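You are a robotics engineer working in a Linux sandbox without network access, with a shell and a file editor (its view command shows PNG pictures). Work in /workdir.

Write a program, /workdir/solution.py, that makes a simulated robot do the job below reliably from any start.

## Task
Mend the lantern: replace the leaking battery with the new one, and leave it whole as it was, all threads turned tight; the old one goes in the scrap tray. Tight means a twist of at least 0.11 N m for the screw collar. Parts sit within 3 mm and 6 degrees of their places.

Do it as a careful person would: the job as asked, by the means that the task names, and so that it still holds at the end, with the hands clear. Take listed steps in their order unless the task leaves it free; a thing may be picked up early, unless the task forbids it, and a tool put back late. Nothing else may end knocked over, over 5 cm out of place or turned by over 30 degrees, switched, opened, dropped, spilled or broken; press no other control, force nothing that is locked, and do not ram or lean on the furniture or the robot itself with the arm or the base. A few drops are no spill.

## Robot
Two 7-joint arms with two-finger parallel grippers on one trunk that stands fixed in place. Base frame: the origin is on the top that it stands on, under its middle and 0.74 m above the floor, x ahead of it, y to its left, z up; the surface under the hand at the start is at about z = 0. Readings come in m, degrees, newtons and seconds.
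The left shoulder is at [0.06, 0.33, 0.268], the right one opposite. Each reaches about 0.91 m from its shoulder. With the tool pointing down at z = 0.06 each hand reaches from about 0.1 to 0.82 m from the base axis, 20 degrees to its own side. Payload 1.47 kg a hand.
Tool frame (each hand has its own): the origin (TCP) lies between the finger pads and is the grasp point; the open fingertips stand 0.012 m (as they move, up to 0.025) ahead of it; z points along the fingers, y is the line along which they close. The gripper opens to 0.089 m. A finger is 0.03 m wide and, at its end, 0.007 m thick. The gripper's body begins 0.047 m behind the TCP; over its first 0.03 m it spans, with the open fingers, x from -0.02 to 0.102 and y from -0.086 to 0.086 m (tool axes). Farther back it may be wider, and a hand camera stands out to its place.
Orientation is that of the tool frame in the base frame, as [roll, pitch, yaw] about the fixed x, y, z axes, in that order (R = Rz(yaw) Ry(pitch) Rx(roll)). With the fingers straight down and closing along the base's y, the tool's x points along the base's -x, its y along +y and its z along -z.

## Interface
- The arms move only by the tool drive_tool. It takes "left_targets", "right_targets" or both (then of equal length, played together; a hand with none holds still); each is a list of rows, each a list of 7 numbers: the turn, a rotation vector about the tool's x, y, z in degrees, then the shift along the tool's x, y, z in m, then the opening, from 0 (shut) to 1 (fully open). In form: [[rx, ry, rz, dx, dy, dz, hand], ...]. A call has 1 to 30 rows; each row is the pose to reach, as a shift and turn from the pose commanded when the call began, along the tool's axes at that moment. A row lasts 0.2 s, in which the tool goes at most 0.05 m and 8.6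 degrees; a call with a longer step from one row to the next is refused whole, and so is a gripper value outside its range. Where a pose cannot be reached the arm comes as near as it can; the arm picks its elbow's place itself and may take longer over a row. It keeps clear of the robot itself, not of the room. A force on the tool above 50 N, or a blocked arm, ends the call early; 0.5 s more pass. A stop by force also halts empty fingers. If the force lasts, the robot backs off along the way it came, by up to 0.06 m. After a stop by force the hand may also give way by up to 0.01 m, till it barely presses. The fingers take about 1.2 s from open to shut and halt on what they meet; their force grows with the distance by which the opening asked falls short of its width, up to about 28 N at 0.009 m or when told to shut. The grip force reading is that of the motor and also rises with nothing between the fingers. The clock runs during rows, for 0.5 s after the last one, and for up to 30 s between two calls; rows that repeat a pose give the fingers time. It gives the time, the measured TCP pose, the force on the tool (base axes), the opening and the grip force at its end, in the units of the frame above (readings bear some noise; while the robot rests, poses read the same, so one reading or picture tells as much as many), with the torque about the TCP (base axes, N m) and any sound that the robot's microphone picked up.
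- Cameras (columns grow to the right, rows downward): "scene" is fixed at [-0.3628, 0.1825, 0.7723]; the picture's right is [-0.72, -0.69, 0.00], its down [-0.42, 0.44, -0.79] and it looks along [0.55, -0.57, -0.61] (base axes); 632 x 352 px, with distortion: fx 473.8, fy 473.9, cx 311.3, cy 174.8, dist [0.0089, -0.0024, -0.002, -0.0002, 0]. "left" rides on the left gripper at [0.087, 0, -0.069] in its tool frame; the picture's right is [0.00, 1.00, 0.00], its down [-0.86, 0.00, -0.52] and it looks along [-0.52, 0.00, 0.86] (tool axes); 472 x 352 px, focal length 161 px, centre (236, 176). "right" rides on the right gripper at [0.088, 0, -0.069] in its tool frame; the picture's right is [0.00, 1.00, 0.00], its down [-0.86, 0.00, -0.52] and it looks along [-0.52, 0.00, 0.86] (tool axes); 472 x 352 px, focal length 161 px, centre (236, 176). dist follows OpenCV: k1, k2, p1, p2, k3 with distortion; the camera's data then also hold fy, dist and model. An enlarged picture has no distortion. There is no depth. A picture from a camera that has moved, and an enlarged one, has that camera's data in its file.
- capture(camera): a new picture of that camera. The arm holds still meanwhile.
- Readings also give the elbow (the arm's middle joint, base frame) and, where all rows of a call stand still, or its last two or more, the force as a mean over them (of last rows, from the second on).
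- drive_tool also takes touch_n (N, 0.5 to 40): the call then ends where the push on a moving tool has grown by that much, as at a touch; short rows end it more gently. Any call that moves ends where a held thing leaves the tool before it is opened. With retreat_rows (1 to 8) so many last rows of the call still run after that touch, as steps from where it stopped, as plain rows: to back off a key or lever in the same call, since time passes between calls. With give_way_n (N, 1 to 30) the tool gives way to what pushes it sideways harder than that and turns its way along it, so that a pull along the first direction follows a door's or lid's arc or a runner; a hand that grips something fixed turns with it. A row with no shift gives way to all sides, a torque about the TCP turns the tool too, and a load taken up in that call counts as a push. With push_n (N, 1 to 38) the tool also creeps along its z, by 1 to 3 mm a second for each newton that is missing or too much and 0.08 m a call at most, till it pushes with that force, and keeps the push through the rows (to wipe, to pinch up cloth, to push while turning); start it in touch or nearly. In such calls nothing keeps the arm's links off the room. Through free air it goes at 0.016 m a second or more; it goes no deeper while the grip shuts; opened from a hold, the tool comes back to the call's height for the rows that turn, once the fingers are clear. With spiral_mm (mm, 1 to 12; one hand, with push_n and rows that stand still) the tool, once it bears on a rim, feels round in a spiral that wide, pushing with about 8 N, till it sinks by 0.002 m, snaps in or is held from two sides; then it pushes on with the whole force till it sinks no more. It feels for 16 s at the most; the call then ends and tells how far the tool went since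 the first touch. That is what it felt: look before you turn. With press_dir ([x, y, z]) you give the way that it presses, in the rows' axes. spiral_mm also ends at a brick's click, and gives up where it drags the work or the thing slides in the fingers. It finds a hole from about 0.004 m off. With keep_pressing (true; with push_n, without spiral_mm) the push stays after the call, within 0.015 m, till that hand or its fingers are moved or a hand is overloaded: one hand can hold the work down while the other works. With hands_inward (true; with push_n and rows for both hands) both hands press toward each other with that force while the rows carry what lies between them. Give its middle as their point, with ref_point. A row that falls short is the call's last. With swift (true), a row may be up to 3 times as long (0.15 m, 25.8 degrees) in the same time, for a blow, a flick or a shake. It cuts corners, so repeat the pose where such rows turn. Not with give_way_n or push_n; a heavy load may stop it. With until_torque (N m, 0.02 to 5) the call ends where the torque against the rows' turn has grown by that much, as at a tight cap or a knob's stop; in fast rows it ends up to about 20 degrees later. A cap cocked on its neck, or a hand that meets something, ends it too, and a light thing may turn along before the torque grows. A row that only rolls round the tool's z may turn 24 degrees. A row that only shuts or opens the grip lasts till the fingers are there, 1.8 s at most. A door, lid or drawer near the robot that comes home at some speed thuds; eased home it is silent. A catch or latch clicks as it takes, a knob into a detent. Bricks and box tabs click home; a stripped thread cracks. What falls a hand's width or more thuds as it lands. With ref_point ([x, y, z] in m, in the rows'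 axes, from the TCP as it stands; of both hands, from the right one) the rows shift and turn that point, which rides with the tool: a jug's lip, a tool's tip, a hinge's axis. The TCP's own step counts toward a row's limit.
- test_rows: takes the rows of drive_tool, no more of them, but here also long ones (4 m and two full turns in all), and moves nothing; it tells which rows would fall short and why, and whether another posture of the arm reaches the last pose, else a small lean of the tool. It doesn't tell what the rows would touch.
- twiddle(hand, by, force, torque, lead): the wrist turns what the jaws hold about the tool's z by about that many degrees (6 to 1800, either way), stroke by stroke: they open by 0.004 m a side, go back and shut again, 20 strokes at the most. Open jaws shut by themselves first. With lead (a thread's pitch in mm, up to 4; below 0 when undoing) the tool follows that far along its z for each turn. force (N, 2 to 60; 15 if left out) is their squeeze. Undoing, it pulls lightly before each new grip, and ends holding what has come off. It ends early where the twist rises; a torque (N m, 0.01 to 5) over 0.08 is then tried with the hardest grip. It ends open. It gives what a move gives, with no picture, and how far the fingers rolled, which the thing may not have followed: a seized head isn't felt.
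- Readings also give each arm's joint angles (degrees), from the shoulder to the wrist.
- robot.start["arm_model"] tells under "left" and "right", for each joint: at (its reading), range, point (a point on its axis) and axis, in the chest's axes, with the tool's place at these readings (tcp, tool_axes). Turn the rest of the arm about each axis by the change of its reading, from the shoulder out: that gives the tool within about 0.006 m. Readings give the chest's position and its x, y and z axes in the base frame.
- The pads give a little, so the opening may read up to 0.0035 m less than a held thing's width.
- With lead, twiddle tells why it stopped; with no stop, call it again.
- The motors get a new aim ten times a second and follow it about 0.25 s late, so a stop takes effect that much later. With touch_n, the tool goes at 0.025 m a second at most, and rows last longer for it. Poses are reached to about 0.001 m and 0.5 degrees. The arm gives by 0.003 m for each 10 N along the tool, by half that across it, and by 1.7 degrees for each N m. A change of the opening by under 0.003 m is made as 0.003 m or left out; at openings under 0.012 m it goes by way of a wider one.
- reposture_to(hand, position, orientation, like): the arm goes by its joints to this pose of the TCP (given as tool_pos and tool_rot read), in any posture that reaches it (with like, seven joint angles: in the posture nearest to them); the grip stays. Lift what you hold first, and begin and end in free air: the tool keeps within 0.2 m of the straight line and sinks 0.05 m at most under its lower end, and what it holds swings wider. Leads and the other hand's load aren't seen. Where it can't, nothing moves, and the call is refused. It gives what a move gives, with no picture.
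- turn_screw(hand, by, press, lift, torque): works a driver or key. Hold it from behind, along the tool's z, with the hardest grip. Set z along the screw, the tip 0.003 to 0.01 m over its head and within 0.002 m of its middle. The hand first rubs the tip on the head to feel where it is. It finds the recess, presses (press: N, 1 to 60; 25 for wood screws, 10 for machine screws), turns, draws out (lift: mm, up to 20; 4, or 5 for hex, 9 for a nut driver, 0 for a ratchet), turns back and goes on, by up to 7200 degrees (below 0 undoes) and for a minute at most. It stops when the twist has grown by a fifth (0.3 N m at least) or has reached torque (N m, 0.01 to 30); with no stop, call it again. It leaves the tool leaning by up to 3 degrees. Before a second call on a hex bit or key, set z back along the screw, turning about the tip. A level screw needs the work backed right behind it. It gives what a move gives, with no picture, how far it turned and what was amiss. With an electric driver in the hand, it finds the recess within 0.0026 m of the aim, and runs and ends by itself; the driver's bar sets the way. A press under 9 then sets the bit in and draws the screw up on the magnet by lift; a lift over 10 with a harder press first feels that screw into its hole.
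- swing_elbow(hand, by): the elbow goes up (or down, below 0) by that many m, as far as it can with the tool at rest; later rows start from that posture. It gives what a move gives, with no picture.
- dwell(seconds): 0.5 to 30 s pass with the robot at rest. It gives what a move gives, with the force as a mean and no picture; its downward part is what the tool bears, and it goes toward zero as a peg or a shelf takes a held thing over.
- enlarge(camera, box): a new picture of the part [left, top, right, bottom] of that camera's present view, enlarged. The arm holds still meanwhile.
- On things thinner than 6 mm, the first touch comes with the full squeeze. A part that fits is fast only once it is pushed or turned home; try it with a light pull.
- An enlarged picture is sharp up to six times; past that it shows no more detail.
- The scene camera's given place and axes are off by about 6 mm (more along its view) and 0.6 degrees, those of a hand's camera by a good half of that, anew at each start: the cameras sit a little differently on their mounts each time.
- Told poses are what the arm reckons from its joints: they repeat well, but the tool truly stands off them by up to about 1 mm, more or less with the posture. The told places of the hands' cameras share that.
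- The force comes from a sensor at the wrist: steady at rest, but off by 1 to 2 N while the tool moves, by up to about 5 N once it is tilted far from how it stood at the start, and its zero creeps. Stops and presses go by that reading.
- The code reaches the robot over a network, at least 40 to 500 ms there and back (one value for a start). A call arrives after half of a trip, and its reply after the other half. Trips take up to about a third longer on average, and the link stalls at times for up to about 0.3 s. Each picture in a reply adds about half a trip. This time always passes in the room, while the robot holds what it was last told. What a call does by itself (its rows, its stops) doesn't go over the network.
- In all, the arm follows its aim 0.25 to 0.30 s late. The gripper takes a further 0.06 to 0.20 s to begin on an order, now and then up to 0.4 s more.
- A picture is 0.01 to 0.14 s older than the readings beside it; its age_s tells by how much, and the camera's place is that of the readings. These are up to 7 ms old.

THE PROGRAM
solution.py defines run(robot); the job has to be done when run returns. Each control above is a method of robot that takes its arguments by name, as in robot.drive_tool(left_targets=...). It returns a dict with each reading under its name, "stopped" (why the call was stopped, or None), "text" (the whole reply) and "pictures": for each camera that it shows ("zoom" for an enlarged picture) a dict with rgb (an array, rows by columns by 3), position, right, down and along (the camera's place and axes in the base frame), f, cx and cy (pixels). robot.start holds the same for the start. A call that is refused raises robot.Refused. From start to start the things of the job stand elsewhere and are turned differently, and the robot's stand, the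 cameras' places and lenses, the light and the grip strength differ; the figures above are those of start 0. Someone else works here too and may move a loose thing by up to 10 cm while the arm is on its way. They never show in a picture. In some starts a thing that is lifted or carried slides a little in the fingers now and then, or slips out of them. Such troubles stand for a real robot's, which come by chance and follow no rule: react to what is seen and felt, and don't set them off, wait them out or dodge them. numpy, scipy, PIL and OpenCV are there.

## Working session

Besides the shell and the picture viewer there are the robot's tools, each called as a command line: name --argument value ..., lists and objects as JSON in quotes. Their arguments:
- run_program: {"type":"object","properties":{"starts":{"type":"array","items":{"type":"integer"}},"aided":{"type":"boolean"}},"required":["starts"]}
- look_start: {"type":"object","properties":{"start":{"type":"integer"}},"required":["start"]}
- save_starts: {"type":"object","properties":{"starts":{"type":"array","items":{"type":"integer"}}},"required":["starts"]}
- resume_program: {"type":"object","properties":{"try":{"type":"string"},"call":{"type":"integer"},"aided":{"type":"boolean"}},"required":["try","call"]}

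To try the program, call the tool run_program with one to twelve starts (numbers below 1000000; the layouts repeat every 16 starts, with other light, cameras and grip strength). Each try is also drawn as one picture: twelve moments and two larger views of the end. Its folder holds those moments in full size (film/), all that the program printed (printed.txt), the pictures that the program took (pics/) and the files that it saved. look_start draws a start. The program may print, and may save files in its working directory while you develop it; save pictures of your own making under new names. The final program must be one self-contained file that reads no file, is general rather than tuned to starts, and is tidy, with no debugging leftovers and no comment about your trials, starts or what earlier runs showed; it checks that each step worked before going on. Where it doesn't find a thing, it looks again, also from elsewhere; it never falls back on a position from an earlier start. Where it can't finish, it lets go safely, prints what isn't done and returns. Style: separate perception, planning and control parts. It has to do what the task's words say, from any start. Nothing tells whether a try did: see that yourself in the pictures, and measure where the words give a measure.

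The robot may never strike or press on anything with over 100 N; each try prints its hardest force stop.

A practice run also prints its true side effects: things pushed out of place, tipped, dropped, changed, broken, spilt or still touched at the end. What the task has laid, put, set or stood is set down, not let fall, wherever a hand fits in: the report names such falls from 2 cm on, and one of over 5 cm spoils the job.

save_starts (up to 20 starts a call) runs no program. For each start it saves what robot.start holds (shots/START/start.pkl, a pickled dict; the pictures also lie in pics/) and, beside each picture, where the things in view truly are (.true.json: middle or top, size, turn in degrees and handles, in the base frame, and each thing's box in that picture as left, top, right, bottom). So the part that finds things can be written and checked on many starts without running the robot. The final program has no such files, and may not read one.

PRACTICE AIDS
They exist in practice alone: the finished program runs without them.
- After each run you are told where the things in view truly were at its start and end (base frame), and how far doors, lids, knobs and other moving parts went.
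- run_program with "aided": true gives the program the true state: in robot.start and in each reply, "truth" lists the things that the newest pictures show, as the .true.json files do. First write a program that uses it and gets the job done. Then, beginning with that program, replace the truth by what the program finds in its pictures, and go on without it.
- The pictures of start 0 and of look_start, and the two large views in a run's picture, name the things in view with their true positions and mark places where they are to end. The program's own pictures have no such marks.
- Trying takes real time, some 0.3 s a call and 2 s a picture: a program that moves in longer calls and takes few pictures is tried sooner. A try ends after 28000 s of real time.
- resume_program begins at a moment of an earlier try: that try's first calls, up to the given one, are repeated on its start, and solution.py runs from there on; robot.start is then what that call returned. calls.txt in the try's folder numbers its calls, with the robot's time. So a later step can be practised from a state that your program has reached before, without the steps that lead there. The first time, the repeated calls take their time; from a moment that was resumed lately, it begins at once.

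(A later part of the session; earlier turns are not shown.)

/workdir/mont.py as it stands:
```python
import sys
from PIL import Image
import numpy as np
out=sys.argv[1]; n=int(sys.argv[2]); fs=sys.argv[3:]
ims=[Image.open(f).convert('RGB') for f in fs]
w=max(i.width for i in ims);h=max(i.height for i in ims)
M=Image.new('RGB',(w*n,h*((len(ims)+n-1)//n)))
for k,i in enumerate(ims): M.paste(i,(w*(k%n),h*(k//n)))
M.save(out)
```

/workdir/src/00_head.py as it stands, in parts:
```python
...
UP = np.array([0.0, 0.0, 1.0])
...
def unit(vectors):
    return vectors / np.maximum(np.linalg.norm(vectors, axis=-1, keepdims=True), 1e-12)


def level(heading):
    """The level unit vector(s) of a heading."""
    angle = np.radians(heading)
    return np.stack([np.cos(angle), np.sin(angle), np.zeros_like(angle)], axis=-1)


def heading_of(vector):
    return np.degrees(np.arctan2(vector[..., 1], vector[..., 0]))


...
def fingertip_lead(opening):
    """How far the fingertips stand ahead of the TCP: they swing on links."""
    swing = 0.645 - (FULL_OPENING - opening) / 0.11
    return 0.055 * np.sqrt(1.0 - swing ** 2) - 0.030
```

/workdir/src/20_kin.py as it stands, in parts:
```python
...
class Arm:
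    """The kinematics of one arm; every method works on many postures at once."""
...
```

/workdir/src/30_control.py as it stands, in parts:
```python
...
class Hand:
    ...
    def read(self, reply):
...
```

```bash
cd /workdir && cat > t2.py <<'EOF'
import pickle,numpy as np
exec(open('src/00_head.py').read()+open('src/20_kin.py').read())
L=pickle.load(open('runs/012_start0/log.pkl','rb'))
st=pickle.load(open('shots/0/start.pkl','rb')); A=Arm(st,'right')
D={}
for r,tilt,d,g,R,qs,t in L:
    D[r,tilt,d]=('OK ' if 'every' in t else ' b ' if 'body' in t else ' j ')+''.join('x' if k[0] else '.' for _,k in qs)
for r in (0.10,0.125,0.15,0.18):
    print('r',r,'    '+' '.join('%6d'%d for d in range(-180,180,30)))
    for tilt in (-45,-30,-15,0,30,45,60,75):
        print('%8d  '%tilt+' '.join(D.get((r,tilt,d),'      ') for d in range(-180,180,30)))
EOF
python3 t2.py
```

```text
r 0.1       -180   -150   -120    -90    -60    -30      0     30     60     90    120    150
     -45                        b xxx  b xxx  b xxx OK xxx  b xxx  b xxx  b xxx              
     -30                                      b xxx OK xxx  b xxx                            
     -15                                                                                     
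       0                                                                                     
      30   b .xx  b x.x                                                                 b xx.
      45          b ..x  b x.x  b x.x                                     b xx.  b xx.  b .x.
      60                               b ..x                       j .x.                     
      75  OK .xx  b .xx  b .x.  b .x.         j ..x         j .x.         b ..x  b ..x  b .xx
r 0.125       -180   -150   -120    -90    -60    -30      0     30     60     90    120    150
     -45                        b xxx OK xxx OK xxx OK xxx OK xxx OK xxx  b xxx              
     -30                              OK xxx OK xxx OK xxx OK xxx OK xxx                     
     -15                                                                                     
       0                                                                                     
      30  OK .xx OK x.x OK x.x                                                  OK xx. OK xx.
      45                OK x.x  b xxx                                     b xxx OK xx.       
      60         OK .x. OK .x.         b ..x                       j .x.        OK ..x OK ..x
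      75  OK .xx OK .xx OK .x.  b .x.         j ..x         b .x.        OK ..x OK ..x OK .xx
r 0.15       -180   -150   -120    -90    -60    -30      0     30     60     90    120    150
     -45                       OK xxx OK xxx OK xxx OK xxx OK xxx OK xxx OK xxx              
     -30                              OK xxx OK xxx OK xxx OK xxx OK xxx                     
     -15                                     OK ..x OK xxx OK .x.                            
       0                                                                                     
      30         OK x.x OK xxx                                                  OK xxx OK xx.
      45                OK xxx OK xxx                                    OK xxx OK xxx       
      60         OK .x. OK .x. OK xx.  b x.x                       j xx. OK x.x OK ..x OK ..x
      75  OK .xx OK .xx OK .x. OK .x.         j ..x         j .x.        OK ..x OK ..x OK .xx
r 0.18       -180   -150   -120    -90    -60    -30      0     30     60     90    120    150
     -45                       OK xxx OK xxx OK xxx OK xxx OK xxx OK xxx OK xxx              
     -30                       OK xxx OK xxx OK xxx OK xxx OK xxx OK xxx OK xxx              
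     -15                              OK xxx OK xxx OK xxx OK xxx OK xxx                     
       0                                                                                     
      30         OK x.x OK xxx OK xxx                                    OK xxx OK xxx OK xx.
      45         OK .x. OK xxx OK xxx                                    OK xxx OK xxx OK ..x
      60  OK .xx OK .x. OK xx. OK xxx OK xxx                      OK xxx OK xxx OK x.x OK ..x
      75  OK .xx OK .xx OK .x. OK .x.                                    OK ..x OK ..x OK .xx
```

```bash
cd /workdir && ls runs/009_start7 runs/009_start7/film runs/011_start3/film | head -90 | tr '\n' ' '; python3 -c "
from PIL import Image
im=Image.open('runs/011_start3/film/'+sorted(__import__('os').listdir('runs/011_start3/film'))[6]); print(im.size)"
```

```text
runs/009_start7: a0.pkl a0.png a1.pkl a1.png a2.pkl a2.png a3.pkl a3.png b0.pkl b0.png b1.pkl b1.png b2.pkl b2.png b3.pkl b3.png b4.pkl b4.png c0.pkl c0.png c1.pkl c1.png c2.pkl c2.png c3.pkl c3.png calls.txt d0.pkl d0.png d1.pkl d1.png d2.pkl d2.png d3.pkl d3.png d4.pkl d4.png e0.pkl e0.png e1.pkl e1.png f0.pkl f0.png f1.pkl f1.png f2.pkl f2.png film film.png g0.pkl g0.png pics printed.txt solution.py  runs/009_start7/film: 00_190s.png 01_206s.png 02_232s.png 03_245s.png 04_273s.png 05_289s.png 06_322s.png 07_339s.png 08_378s.png 09_399s.png 10_450s.png 11_451s.png  runs/011_start3/film: 00_0s.png 01_6s.png 02_12s.png 03_19s.png 04_25s.png 05_30s.png 06_30s.png 07_35s.png 08_42s.png 09_48s.png 10_54s.png 11_57s.png (640, 400)
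```

View /workdir/runs/011_start3/film.png

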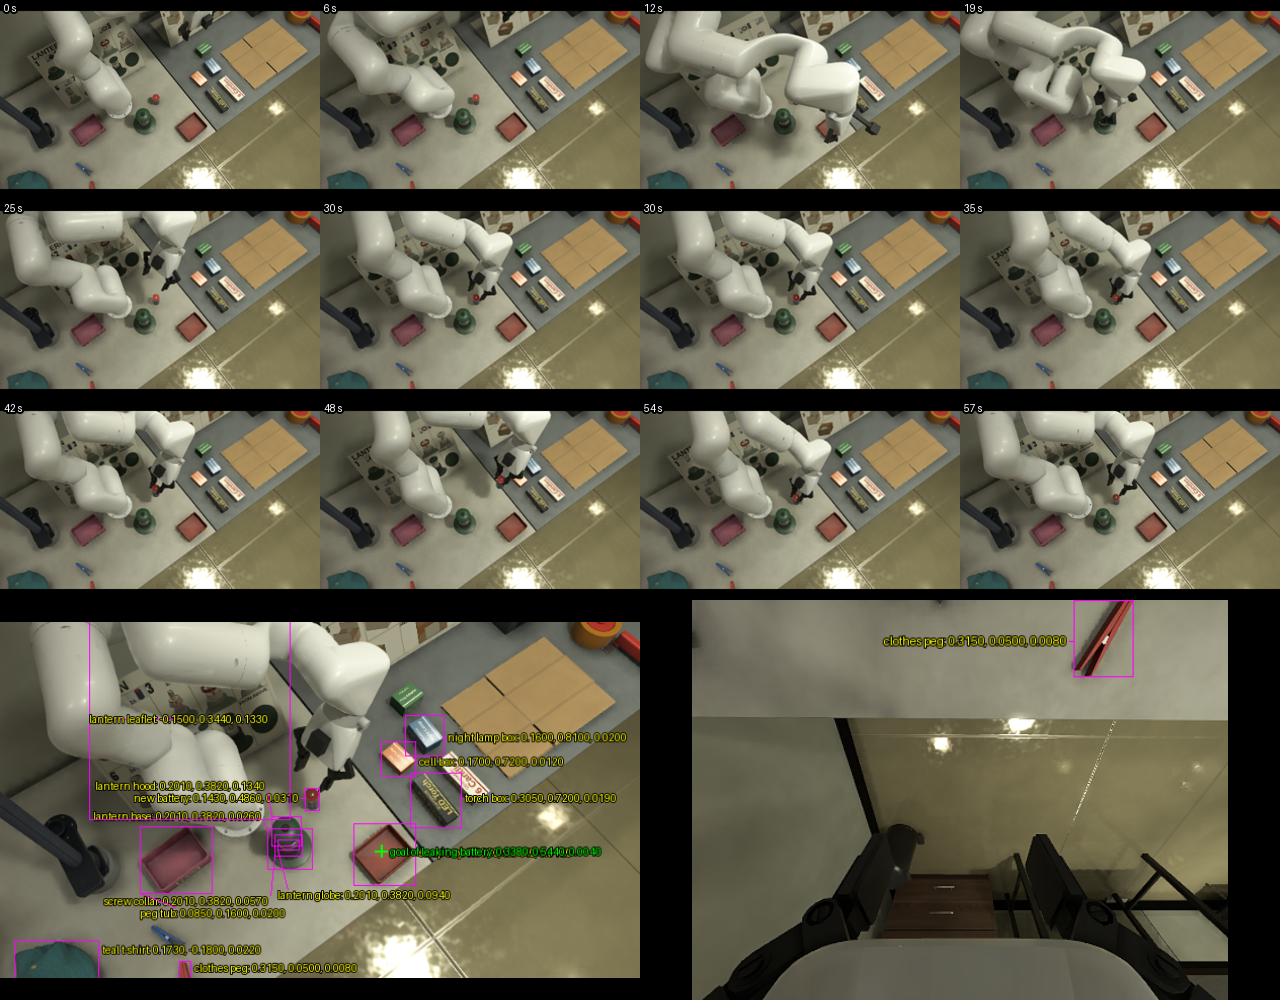

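```bash
cd /workdir/runs/009_start7 && python3 ../../mont.py /tmp/m.png 4 a[0-3].png b[0-4].png c[0-3].png d[0-4].png f0.png f1.png
```

```text
(no output)
```

View /tmp/m.png

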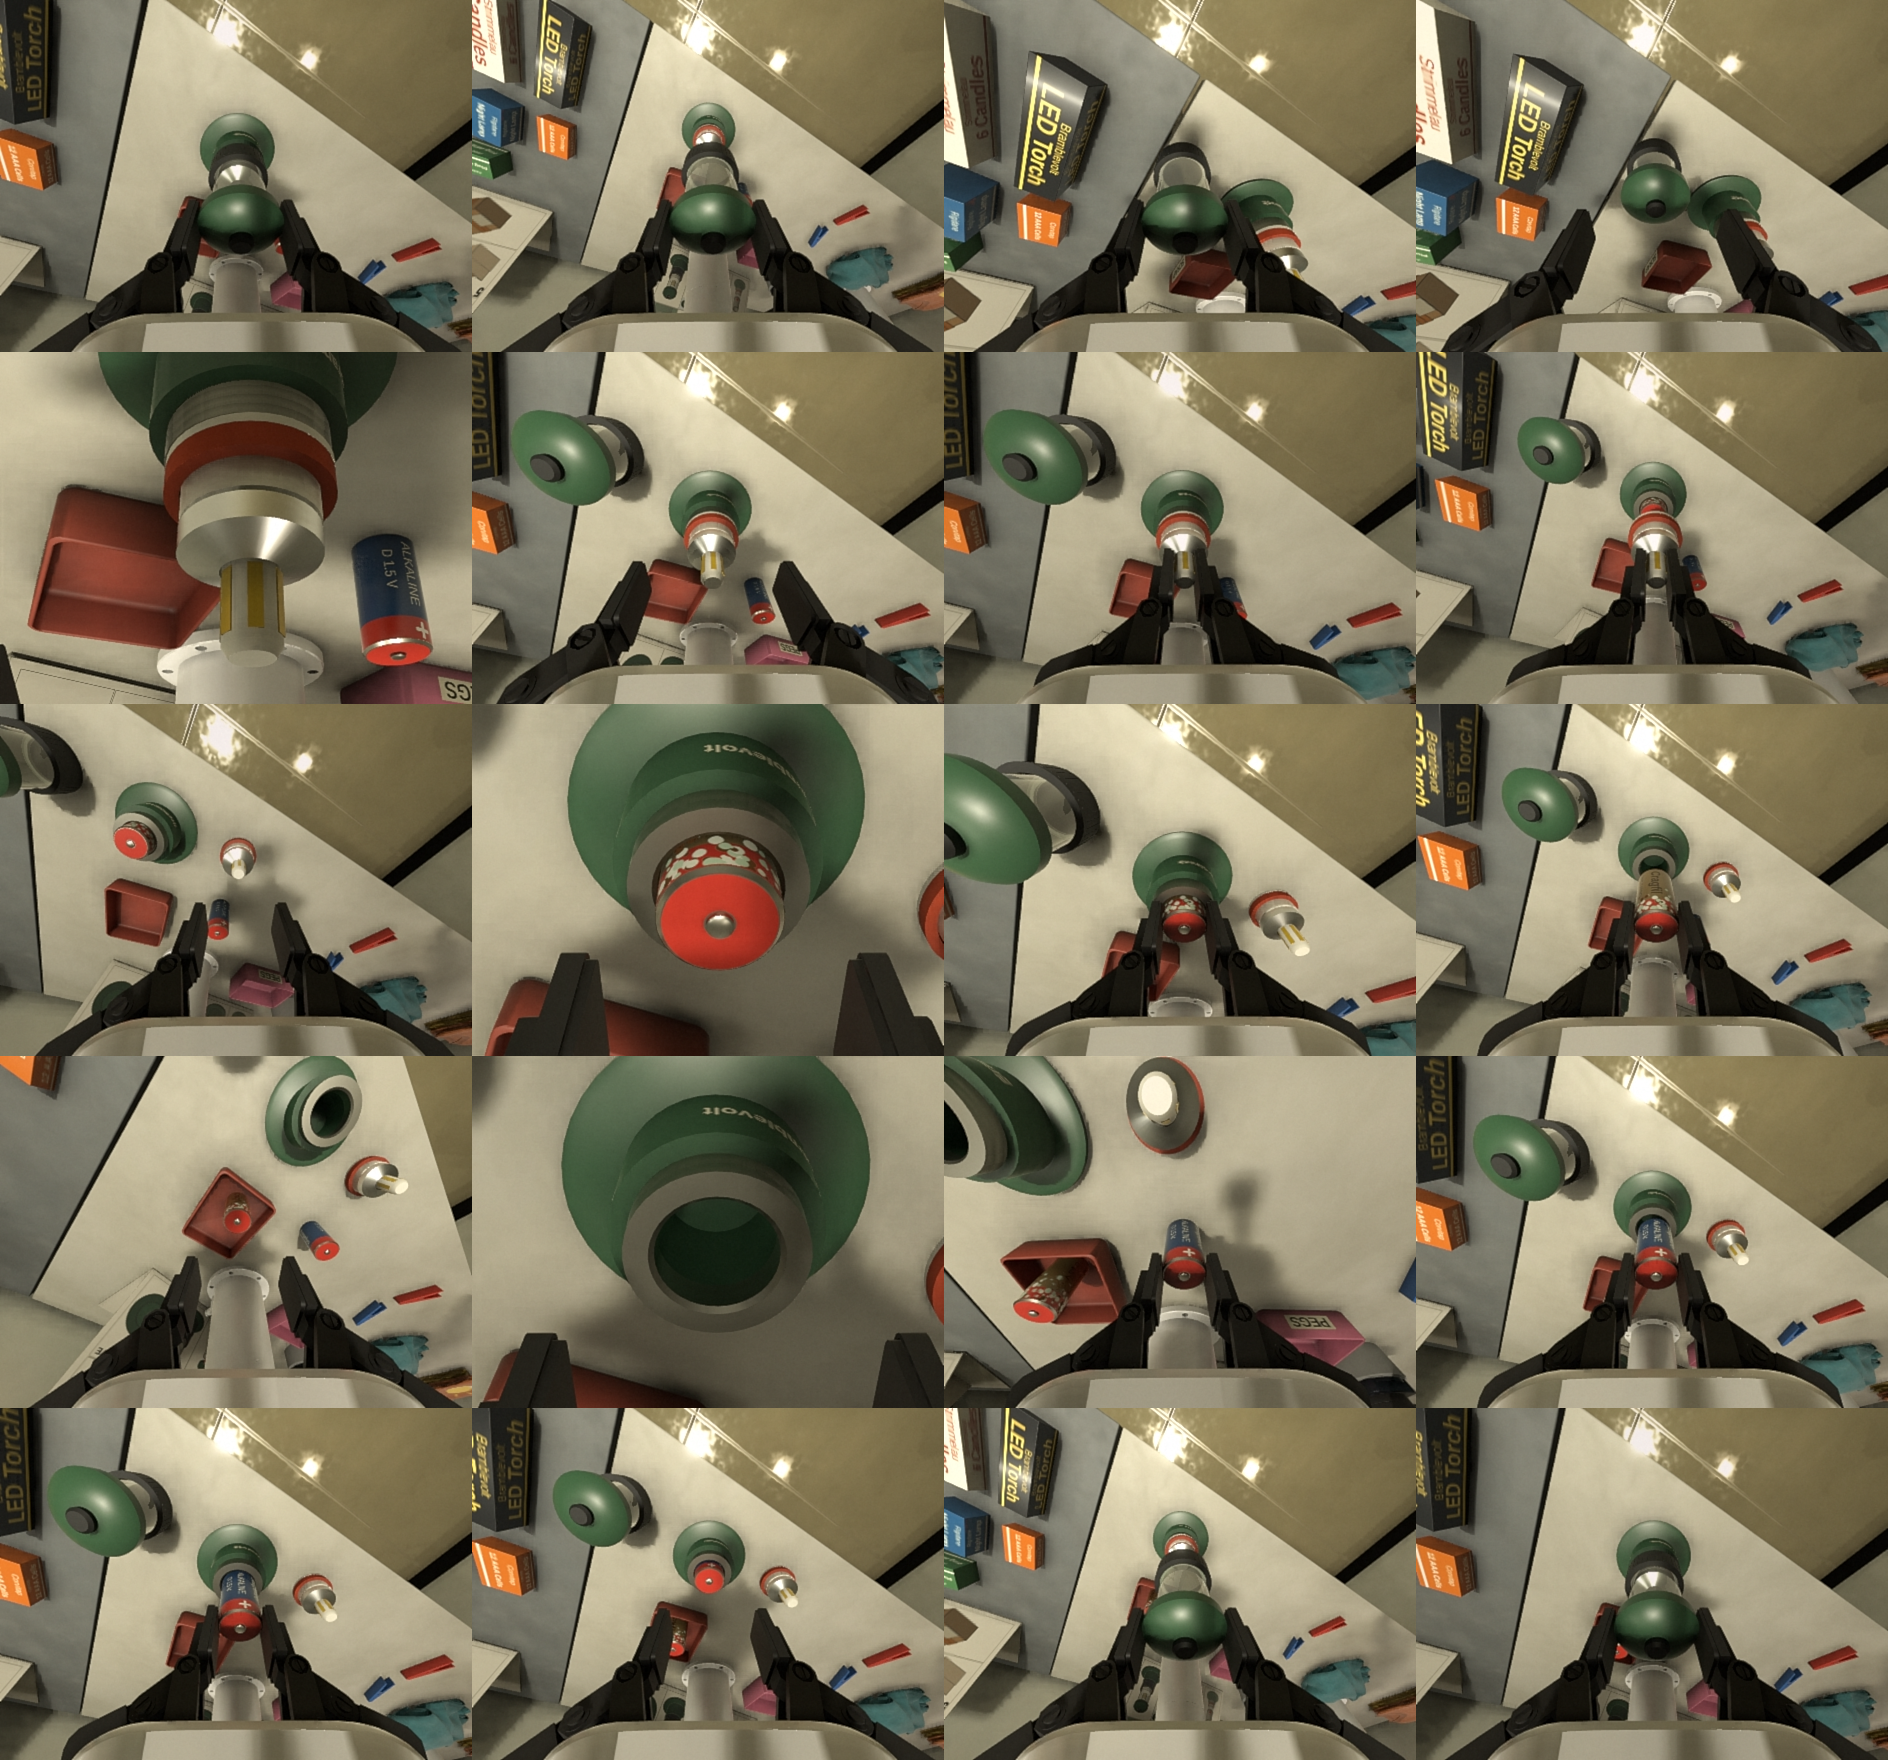

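```bash
cd /workdir && cat > src/05_parts.py <<'EOF'


# ---------------------------------------------------------------------------
# The lantern's parts
# ---------------------------------------------------------------------------

@dataclass(eq=False)
class Shape:
    """A solid of revolution, by (radius, height) pairs in mm: its outline, and its sharp rings."""

    outline: list
    rings: list

    def __post_init__(self):
        self.outline, self.rings = np.array(self.outline) / 1000, np.array(self.rings) / 1000
        self.radius, self.height = self.outline.max(axis=0)

    def radius_at(self, heights):
        return np.interp(heights, self.outline[:, 1], self.outline[:, 0], left=0.0, right=0.0)


BASE = Shape([(51, 0), (51, 5), (31, 10), (31, 30), (29, 43), (25.5, 43), (25.5, 52)],
             [(51, 2), (51, 5), (25.5, 43), (25.5, 52), (17.5, 52)])
CELL = Shape([(16.5, 0), (16.5, 60)], [(16.5, 0), (16.5, 48), (15.5, 60), (3.5, 61)])
LAMP = Shape([(25.5, 0), (25.5, 11), (20.5, 11), (20.5, 27), (8, 35), (8, 56), (6, 59)],
             [(25.5, 3), (25.5, 11), (20.5, 27), (6, 59)])
COLLAR = Shape([(29.5, 0), (29.5, 28)], [(29.5, 0), (29.5, 28)])
HOOD = Shape([(24, 0), (24, 56), (29.5, 56), (29.5, 64), (25, 71), (17, 77), (7.5, 80), (7.5, 86), (6, 87)],
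             [(29.5, 56), (7.5, 80), (6, 87)])
EOF
cat > src/10_edges.py <<'EOF'


# ---------------------------------------------------------------------------
# Perception
# ---------------------------------------------------------------------------

@dataclass(eq=False)
class Body:
    """A shape somewhere: the middle of its foot, and its axes (z runs along it)."""

    shape: Shape
    pos: np.ndarray
    rot: np.ndarray = field(default_factory=lambda: np.eye(3))

    def moved(self, twist, pivot):
        """The body after a shift twist[:3] and a turn twist[3:] about the pivot."""
        turn = Rotation.from_rotvec(twist[3:]).as_matrix()
        return Body(self.shape, pivot + turn @ (self.pos - pivot) + twist[:3], turn @ self.rot)

    def hides(self, points, eye):
        way = points[:, None] + np.arange(0.001, 0.16, 0.0015)[:, None] * unit(eye - points)[:, None]
        local = (way - self.pos) @ self.rot
        inside = np.hypot(local[..., 0], local[..., 1]) < self.shape.radius_at(local[..., 2]) - 0.0003
        return inside.any(axis=1)

    def edges(self, eye):
        """Points and tangents of the rings and of the silhouette, as seen from the eye."""
        eye = (eye - self.pos) @ self.rot
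        facing, points, tangents = heading_of(eye), [], []
        for radius, height in self.shape.rings:
            around = facing + np.linspace(0, 360, int(12 + radius / 0.0006), endpoint=False)
            points.append(radius * level(around) + height * UP)
            tangents.append(level(around + 90))
        for (radius, height), (out, rise) in zip(self.shape.outline, np.diff(self.shape.outline, axis=0)):
            cosine = (radius + out * (eye[2] - height) / max(rise, 1e-9)) / np.hypot(*eye[:2])
            if rise > 0.004 and abs(cosine) < 1:
                for side in level(facing + np.degrees(np.arccos(cosine)) * np.array([-1, 1])):
                    shares = np.linspace(0, 1, int(3 + rise / 0.003))[1:-1, None]
                    points.append((radius + shares * out) * side + (height + shares * rise) * UP)
                    tangents.append(np.tile(unit(out * side + rise * UP), (len(shares), 1)))
        return np.vstack(points) @ self.rot.T + self.pos, np.vstack(tangents) @ self.rot.T


@dataclass(eq=False)
class View:
    """A picture with its camera; `clear` marks where the gripper is not in the way."""

    rgb: np.ndarray
    eye: np.ndarray
    axes: np.ndarray
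    focal: float
    centre: np.ndarray
    clear: np.ndarray = None

    def adjusted(self, error):
        """The view with its camera shifted and turned along its own axes."""
        return replace(self, eye=self.eye + self.axes @ error[:3],
                       axes=self.axes @ Rotation.from_rotvec(error[3:]).as_matrix())

    def project(self, points):
        local = (points - self.eye) @ self.axes
        return self.centre + self.focal * local[..., :2] / np.maximum(local[..., 2:], 1e-3)

    def rays(self, pixels):
        local = np.concatenate([(pixels - self.centre) / self.focal, np.ones_like(pixels[..., :1])], -1)
        return local @ self.axes.T

    def shows(self, pixels):
        return sample(self.clear, pixels) > 0.99


def sample(image, pixels):
    """The image's values at pixel places of any shape; zero outside it."""
    flat = np.clip(pixels, -9, 9999).reshape(-1, 2).astype(np.float32)
    rows = np.resize(flat, (len(flat) // 1000 + 1, 1000, 2))
    values = cv2.remap(np.asarray(image, np.float32), rows, None, cv2.INTER_LINEAR)
    return values.reshape(-1, *image.shape[2:])[:len(flat)].reshape(pixels.shape[:-1] + image.shape[2:])


def contrast(view, pixels, normals, blur):
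    """How clearly an edge with these normals runs through the pixels, from 0 to 1."""
    image = cv2.GaussianBlur(view.rgb.astype(np.float32), (0, 0), blur)
    down, right = np.gradient(image, axis=(0, 1))
    gain = blur / (image.mean(axis=2, keepdims=True).mean() + 10.0)
    right, down = gain * sample(right, pixels), gain * sample(down, pixels)
    across = np.sum((right * normals[..., :1] + down * normals[..., 1:]) ** 2, axis=-1)
    along = np.sum((right * normals[..., 1:] - down * normals[..., :1]) ** 2, axis=-1)
    strength = np.sqrt(np.maximum(across - 2 * along, 0.0))
    return strength / (strength + 0.08)


def visible_edges(view, bodies, others):
    """The bodies' edge points that the view shows, and their normals in the picture."""
    points, tangents = map(np.vstack, zip(*[body.edges(view.eye) for body in bodies]))
    pixels = view.project(points)
    seen = view.shows(pixels) & ~np.any([body.hides(points, view.eye) for body in bodies + others], axis=0)
    normals = unit(view.project(points + 1e-4 * tangents) - pixels)[:, ::-1] * [1, -1]
    return points[seen], normals[seen]


def nearest_edges(view, points, normals, reach):
    """For each point the clearest edge within reach (m): its pixel, its contrast, and px per m."""
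    pixels, scale = view.project(points), view.focal / ((points - view.eye) @ view.axes[:, 2])
    steps = np.linspace(-1, 1, 41)
    line = pixels[:, None] + (np.maximum(reach * scale, 2.0)[:, None] * steps)[..., None] * normals[:, None]
    profile = ndimage.gaussian_filter1d(contrast(view, line, normals[:, None], 1.0), 2.0, mode="nearest")
    peaks = (profile > np.roll(profile, 1, 1)) & (profile > np.roll(profile, -1, 1)) & (np.abs(steps) < 1)
    best = np.argmax(profile * peaks * (1 - 0.5 * steps ** 2), axis=1)
    each = np.arange(len(points))
    return line[each, best], (profile * peaks)[each, best], scale


def search(view, bodies, others, ways, reach):
    """The shift along two ways that lays the bodies' edges best onto the picture's."""
    points, normals = visible_edges(view, bodies, others)
    steps = np.arange(-reach, reach + 1e-6, 0.001)
    shifts = np.stack(np.meshgrid(steps, steps), -1).reshape(-1, 2) @ ways
    blur = np.clip(0.0006 * view.focal / np.linalg.norm(bodies[0].pos - view.eye), 1.0, 3.0)
    pixels = view.project(points + shifts[:, None])
    return shifts[np.argmax(np.sum(contrast(view, pixels, normals, blur) * view.shows(pixels), axis=1))]


def fit(views, bodies, freedoms, others=(), camera=False):
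    """Move the bodies as one, by the twists in `freedoms`, onto the edges in the views.

    Gives the bodies, the share of their edges that was found, and (with `camera`)
    the error of the camera's place and axes that fits best.
    """
    error, free = np.zeros(6), len(freedoms)
    doubt = np.repeat([0.004, 0.006], 3)
    for reach in (0.006, 0.004) * camera + (0.0025, 0.0015, 0.001, 0.001):
        matches, pivot = [], bodies[0].pos
        for view in views:
            points, normals = visible_edges(view.adjusted(error), bodies, list(others))
            matches.append((view, points, normals, *nearest_edges(view.adjusted(error), points, normals, reach)))
        weights = np.concatenate([match[4] for match in matches])
        if len(weights) < 30:
            return bodies, 0.0, error

        def misses(values):
            twist, shift = values[:free] @ freedoms, values[free:] if camera else error
            turn, parts = Rotation.from_rotvec(twist[3:]).as_matrix(), []
            for view, points, normals, found, _, scale in matches:
                pixels = view.adjusted(shift).project((points - pivot) @ turn.T + pivot + twist[:3])
                parts.append(np.sum((pixels - found) * normals, axis=1) / scale)
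            return np.concatenate(parts)

        def costs(values):
            robust = np.arcsinh(misses(values) / (0.15 * reach))
            return np.concatenate([weights * robust, values[free:] / doubt[:len(values) - free]])

        values = least_squares(costs, np.concatenate([np.zeros(free), error[:6 * camera]]),
                               x_scale=1e-3, max_nfev=12).x
        bodies = [body.moved(values[:free] @ freedoms, pivot) for body in bodies]
        error = values[free:] if camera else error
    return bodies, np.mean((weights > 0.2) & (np.abs(misses(values)) < 0.0006)), error


def gripper_mask(view, tool_pos, tool_rot, opening):
    """Where the view is not covered by the fingers, their links or the gripper's body."""
    clear = np.ones(view.rgb.shape[:2], np.uint8)
    inner, tip = opening / 2 - 0.001, fingertip_lead(opening) + 0.002
    boxes = [((-0.03, 0.04), (-0.06, 0.06), (-0.075, -0.06))]
    for side in (-1, 1):
        boxes.append(((-0.017, 0.017), (side * inner, side * (inner + 0.012)), (tip, -0.03)))
        boxes.append(((-0.017, 0.019), (side * inner, side * (inner + 0.035)), (tip - 0.04, -0.05)))
        boxes.append(((-0.017, 0.022), (side * 0.005, side * 0.086), (-0.04, -0.06)))
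    for box in boxes:
        corners = np.stack(np.meshgrid(*box), -1).reshape(-1, 3) @ tool_rot.T + tool_pos
        cv2.fillConvexPoly(clear, cv2.convexHull(view.project(corners).astype(np.int32)), 0)
    return cv2.erode(clear, np.ones((3, 3)), borderValue=0)
EOF
cat > dev.py <<'EOF'
import pickle,glob,sys,os,time
for f in sorted(glob.glob('/workdir/src/*.py')): exec(compile(open(f).read(),f,'exec'))
from PIL import Image
np.set_printoptions(precision=4,suppress=True,linewidth=200)
def mkview(p,pos,rot,opening):
    v=View(p['rgb'],np.array(p['position']),np.stack([p['right'],p['down'],p['along']],1),p['f'],np.array([p['cx'],p['cy']])-0.5)
    v.clear=gripper_mask(v,np.array(pos),rot,opening); return v
def draw(v,bodies,others=(),s=2,mask=False):
    im=cv2.resize(v.rgb,None,fx=s,fy=s,interpolation=cv2.INTER_CUBIC)
    if bodies:
        P,N=visible_edges(v,bodies,list(others))
        for u in (v.project(P)+0.5)*s-0.5: cv2.circle(im,tuple(np.round(u*16).astype(int)),14,(0,255,255),-1,cv2.LINE_AA,4)
    if mask:
        m=cv2.resize(v.clear,None,fx=s,fy=s,interpolation=cv2.INTER_NEAREST); cs,_=cv2.findContours(m,cv2.RETR_LIST,cv2.CHAIN_APPROX_NONE); cv2.drawContours(im,cs,-1,(255,0,255),1)
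    return im
def mont(ims,n,out='/tmp/m.png'):
    h=max(i.shape[0] for i in ims); w=max(i.shape[1] for i in ims); M=np.zeros((h*((len(ims)+n-1)//n),w*n,3),np.uint8)
    for k,i in enumerate(ims): M[h*(k//n):h*(k//n)+i.shape[0],w*(k%n):w*(k%n)+i.shape[1]]=i
    Image.fromarray(M).save(out)
EOF
cat > t3.py <<'EOF'
exec(open('dev.py').read())
ims=[]
for s in (0,3,11,13):
    L=pickle.load(open(f'runs/011_start{s}/log.pkl','rb'))
    E=[e for e in L if e['tag']=='lantern']; V=[mkview(e['pic'],e['pos'],e['rot'],e['opening']) for e in E]
    c=np.array(E[0]['truth']['lantern base']['centre'])*[1,1,0]
    B=[Body(BASE,c),Body(COLLAR,c+0.043*UP),Body(HOOD,c+0.063*UP)]
    t=time.time(); B,sup,err=fit(V,B,np.eye(6)[:2],camera=True); print(s,(B[0].pos-c)*1000,sup,err*1000,time.time()-t)
    if s in (0,3): ims+=[draw(v.adjusted(err),B) for v in V[:2]]
mont(ims,2)
EOF
python3 t3.py
```

```text
0 [-0.0586  0.0756  0.    ] 0.6503267973856209 [ -2.8178  -0.1467  -3.7505 -14.6085   0.7112  -1.3488] 0.959172248840332
3 [-1.099  1.809  0.   ] 0.6511627906976745 [ -1.7674  -7.391   -1.0776 -24.413   -0.5618   1.3407] 0.6220972537994385
11 [1.2507 0.0219 0.    ] 0.7320328542094456 [-0.7956 -3.8376 -7.5595  0.3369 -2.5339  1.5566] 0.41561412811279297
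13 [ 0.8732 -0.1034  0.    ] 0.5995475113122172 [ -0.4667  -4.7229  -0.384  -27.4366   0.1056   0.847 ] 0.46687746047973633
```

View /tmp/m.png

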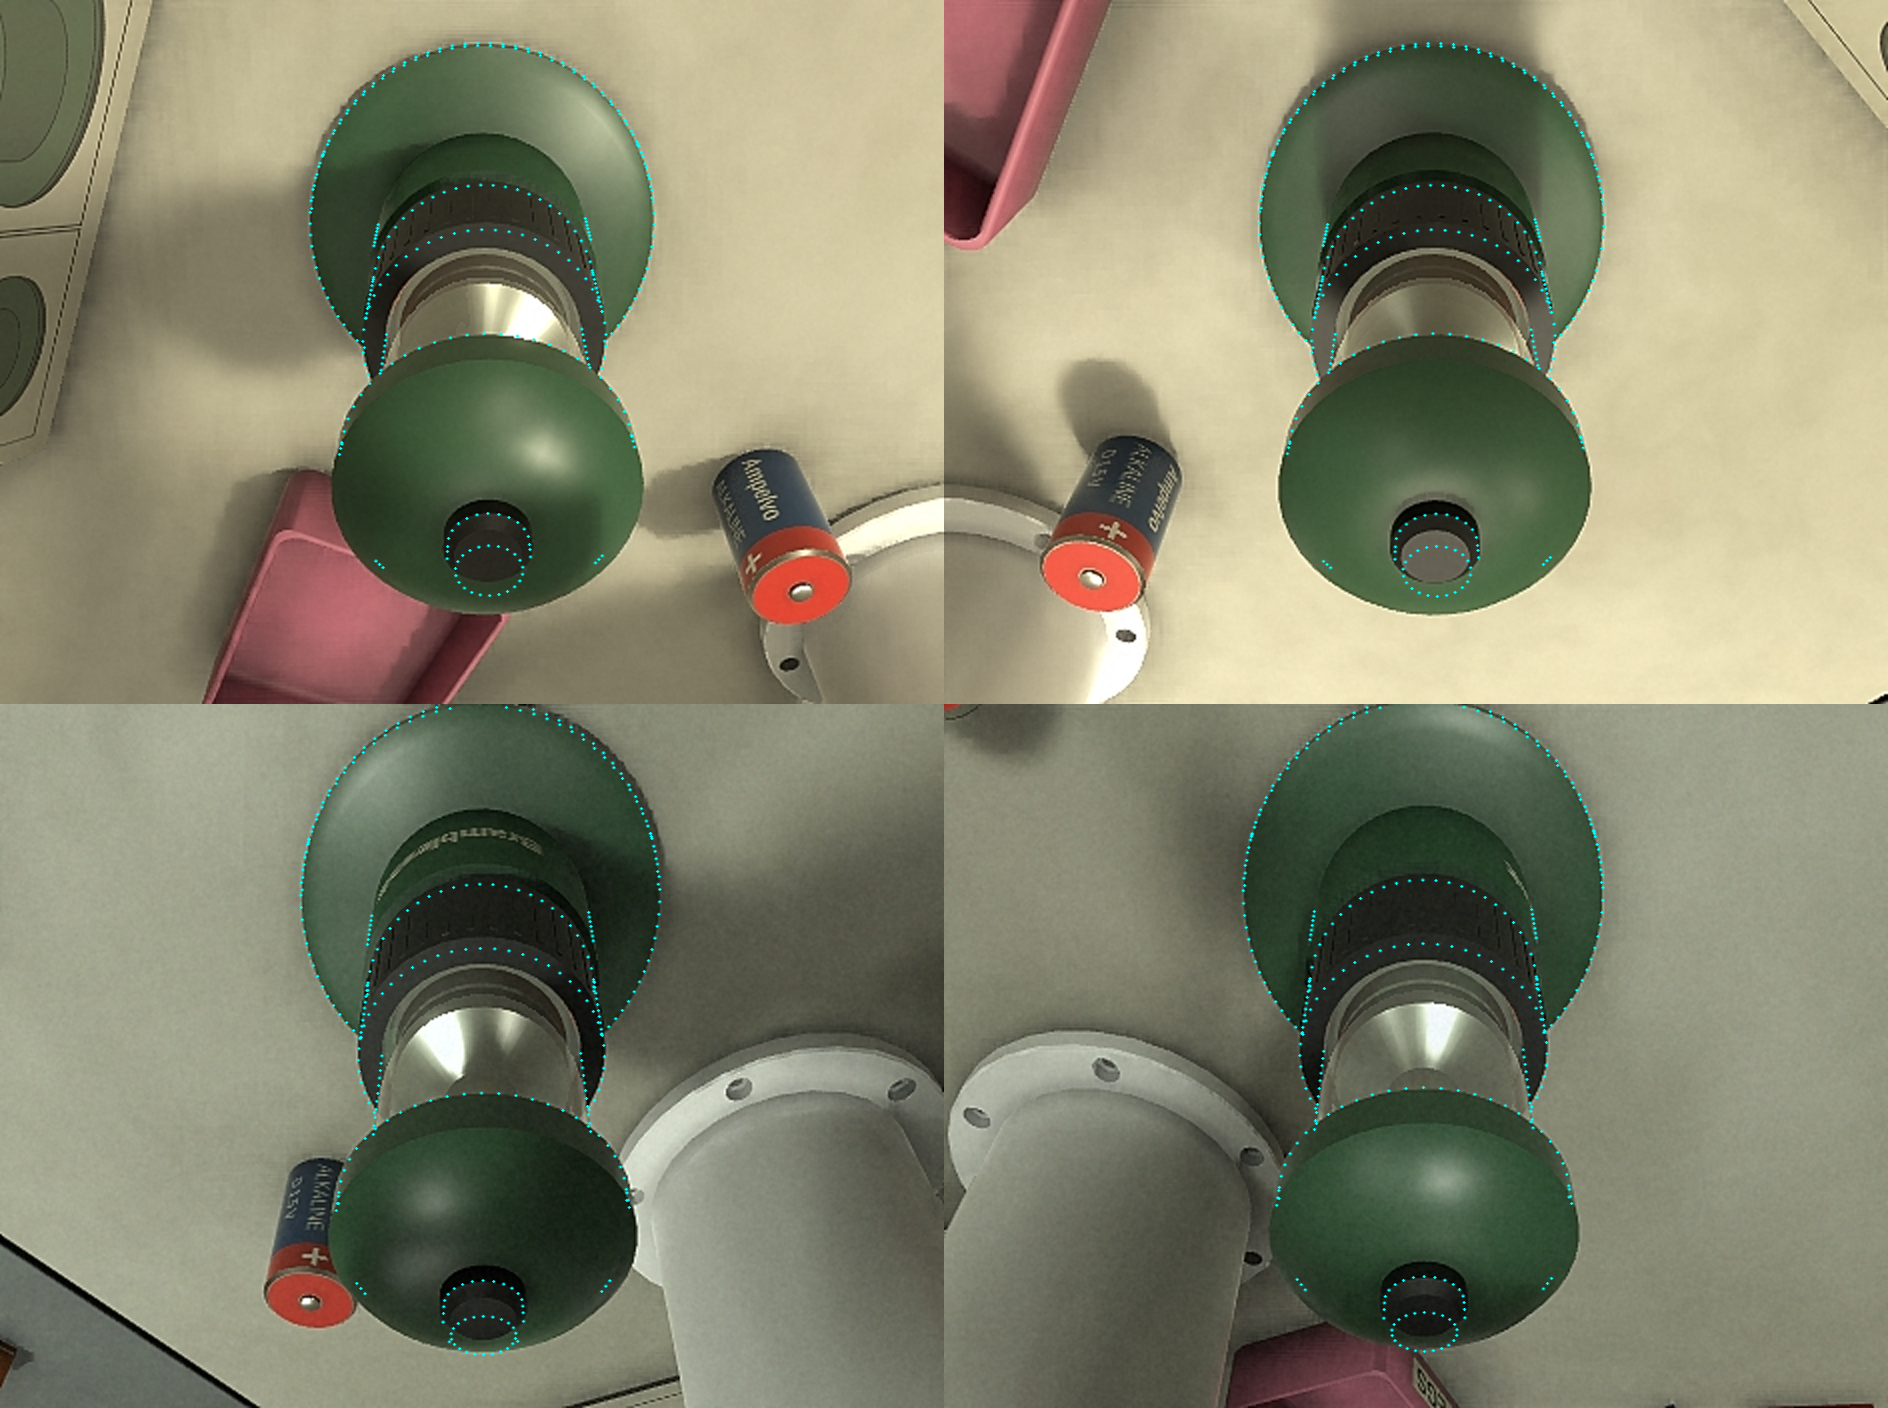

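```bash
cd /workdir && python3 - <<'EOF'
import pickle,glob
L=pickle.load(open('runs/011_start0/log.pkl','rb'))
for k,x in [e for e in L if e['tag']=='lantern'][0]['truth'].items(): print(k,x.get('centre'),x.get('size'))
for f in sorted(glob.glob('runs/009_start7/*.pkl')):
    p,pos,rot,t=pickle.load(open(f,'rb')); t=t['things'] if isinstance(t,dict) else t
    print(f[-6:-4],round(p['f']),pos,[ (x['name'].split()[-1] if 'batt' not in x['name'] else x['name'][:3],x['centre']) for x in t or [] if any(k in x['name'] for k in ('base','hood','batt','lamp u'))])
EOF
```

```text
lantern base [0.295, -0.372, 0.026] [0.102, 0.102, 0.052]
new battery [0.159, -0.344, 0.031] [0.033, 0.033, 0.061]
lamp unit [0.295, -0.372, 0.082] [0.051, 0.051, 0.059]
seal ring [0.295, -0.372, 0.059] [0.051, 0.051, 0.008]
reflector [0.295, -0.372, 0.081] [0.041, 0.041, 0.013]
lantern globe [0.295, -0.372, 0.094] [0.051, 0.051, 0.062]
screw collar [0.295, -0.372, 0.057] [0.059, 0.059, 0.028]
lantern hood [0.295, -0.372, 0.134] [0.059, 0.059, 0.032]
scrap tray [0.012, -0.524, 0.015] [0.11, 0.09, 0.03]
lantern leaflet [0.495, -0.44, 0.133] [0.42, 0.193, 0.265]
peg tub [0.265, -0.21, 0.02] [0.125, 0.09, 0.04]
teal t-shirt [0.177, 0.13, 0.022] None
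clothes peg [0.035, -0.1, 0.008] [0.08, 0.022, 0.016]
a0 161 [0.3199, 0.4788, 0.1425] [('base', [0.32, 0.479, 0.026]), ('new', [0.241, 0.348, 0.031]), ('unit', [0.32, 0.479, 0.082]), ('hood', [0.32, 0.479, 0.134])]
a1 161 [0.3203, 0.4788, 0.2425] [('base', [0.32, 0.479, 0.026]), ('new', [0.241, 0.348, 0.031]), ('unit', [0.32, 0.479, 0.082]), ('hood', [0.321, 0.479, 0.234])]
a2 161 [0.3295, 0.5991, 0.1003] [('base', [0.32, 0.479, 0.026]), ('unit', [0.32, 0.479, 0.082]), ('hood', [0.33, 0.599, 0.092])]
a3 161 [0.3292, 0.5992, 0.1097] [('base', [0.32, 0.479, 0.026]), ('unit', [0.32, 0.479, 0.082]), ('hood', [0.329, 0.599, 0.071])]
b0 596 [0.3498, 0.4969, 0.1392] [('base', [0.32, 0.479, 0.026]), ('new', [0.241, 0.348, 0.031]), ('unit', [0.32, 0.479, 0.082]), ('hood', [0.329, 0.599, 0.071])]
b1 161 [0.3206, 0.4794, 0.1173] [('base', [0.32, 0.479, 0.026]), ('new', [0.241, 0.348, 0.031]), ('unit', [0.32, 0.479, 0.082]), ('hood', [0.329, 0.599, 0.071])]
b2 161 [0.3203, 0.4793, 0.1177] [('base', [0.32, 0.479, 0.026]), ('new', [0.241, 0.348, 0.031]), ('unit', [0.32, 0.479, 0.082]), ('hood', [0.329, 0.599, 0.071])]
b3 161 [0.3211, 0.4784, 0.1725] [('base', [0.32, 0.479, 0.026]), ('new', [0.241, 0.348, 0.031]), ('unit', [0.32, 0.478, 0.137]), ('hood', [0.329, 0.599, 0.071]), ('lea', [0.32, 0.479, 0.039])]
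b4 161 [0.3398, 0.3709, 0.1494] [('base', [0.32, 0.479, 0.026]), ('new', [0.241, 0.348, 0.031]), ('unit', [0.339, 0.37, 0.03]), ('hood', [0.329, 0.599, 0.071]), ('lea', [0.32, 0.479, 0.039])]
c0 578 [0.3198, 0.4796, 0.119] [('base', [0.32, 0.479, 0.026]), ('new', [0.241, 0.348, 0.031]), ('unit', [0.339, 0.37, 0.03]), ('hood', [0.329, 0.599, 0.071]), ('lea', [0.32, 0.479, 0.039])]
c1 161 [0.3205, 0.4788, 0.0786] [('base', [0.32, 0.479, 0.026]), ('unit', [0.339, 0.37, 0.03]), ('hood', [0.329, 0.599, 0.071]), ('lea', [0.32, 0.479, 0.039])]
c2 161 [0.3211, 0.4789, 0.1536] [('base', [0.32, 0.479, 0.026]), ('new', [0.241, 0.348, 0.031]), ('unit', [0.339, 0.37, 0.03]), ('hood', [0.329, 0.599, 0.071]), ('lea', [0.321, 0.479, 0.114])]
c3 161 [0.1898, 0.464, 0.1598] [('base', [0.32, 0.479, 0.026]), ('new', [0.241, 0.348, 0.031]), ('unit', [0.339, 0.37, 0.03]), ('lea', [0.19, 0.466, 0.035])]
d0 603 [0.3199, 0.4779, 0.12] [('base', [0.32, 0.479, 0.026]), ('new', [0.241, 0.348, 0.031]), ('unit', [0.339, 0.37, 0.03]), ('lea', [0.19, 0.466, 0.035])]
d1 161 [0.2408, 0.3476, 0.0746] [('base', [0.32, 0.479, 0.026]), ('new', [0.241, 0.348, 0.031]), ('unit', [0.339, 0.37, 0.03]), ('lea', [0.19, 0.466, 0.035])]
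d2 161 [0.3207, 0.4766, 0.132] [('base', [0.32, 0.479, 0.026]), ('new', [0.321, 0.477, 0.088]), ('unit', [0.339, 0.37, 0.03]), ('hood', [0.329, 0.599, 0.071])]
d3 161 [0.3202, 0.4777, 0.124] [('base', [0.32, 0.479, 0.026]), ('new', [0.321, 0.478, 0.08]), ('unit', [0.339, 0.37, 0.03]), ('hood', [0.329, 0.599, 0.071])]
d4 161 [0.3204, 0.4779, 0.1499] [('base', [0.32, 0.479, 0.026]), ('new', [0.319, 0.479, 0.039]), ('unit', [0.339, 0.37, 0.03]), ('hood', [0.329, 0.599, 0.071]), ('lea', [0.19, 0.466, 0.035])]
e0 161 [0.3201, 0.4779, 0.1496] [('base', [0.32, 0.479, 0.026]), ('new', [0.319, 0.479, 0.039]), ('unit', [0.319, 0.478, 0.113]), ('hood', [0.329, 0.599, 0.071]), ('lea', [0.19, 0.466, 0.035])]
e1 161 [0.3197, 0.4772, 0.1607] [('base', [0.32, 0.479, 0.026]), ('unit', [0.32, 0.478, 0.082]), ('hood', [0.329, 0.599, 0.071]), ('lea', [0.19, 0.466, 0.035])]
f0 161 [0.3195, 0.4777, 0.2299] [('base', [0.32, 0.479, 0.026]), ('unit', [0.32, 0.478, 0.082]), ('hood', [0.32, 0.478, 0.22]), ('lea', [0.19, 0.466, 0.035])]
f1 161 [0.3196, 0.4782, 0.1444] [('base', [0.32, 0.479, 0.026]), ('unit', [0.32, 0.479, 0.082]), ('hood', [0.32, 0.478, 0.134]), ('lea', [0.19, 0.466, 0.035])]
f2 161 [0.3211, 0.4776, 0.2501] [('base', [0.32, 0.479, 0.026]), ('unit', [0.32, 0.479, 0.082]), ('hood', [0.32, 0.479, 0.134]), ('lea', [0.19, 0.466, 0.035])]
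g0 161 [0.3657, 0.5448, 0.0684] [('base', [0.32, 0.479, 0.026]), ('unit', [0.32, 0.479, 0.082]), ('hood', [0.32, 0.479, 0.134]), ('lea', [0.19, 0.466, 0.035])]
```

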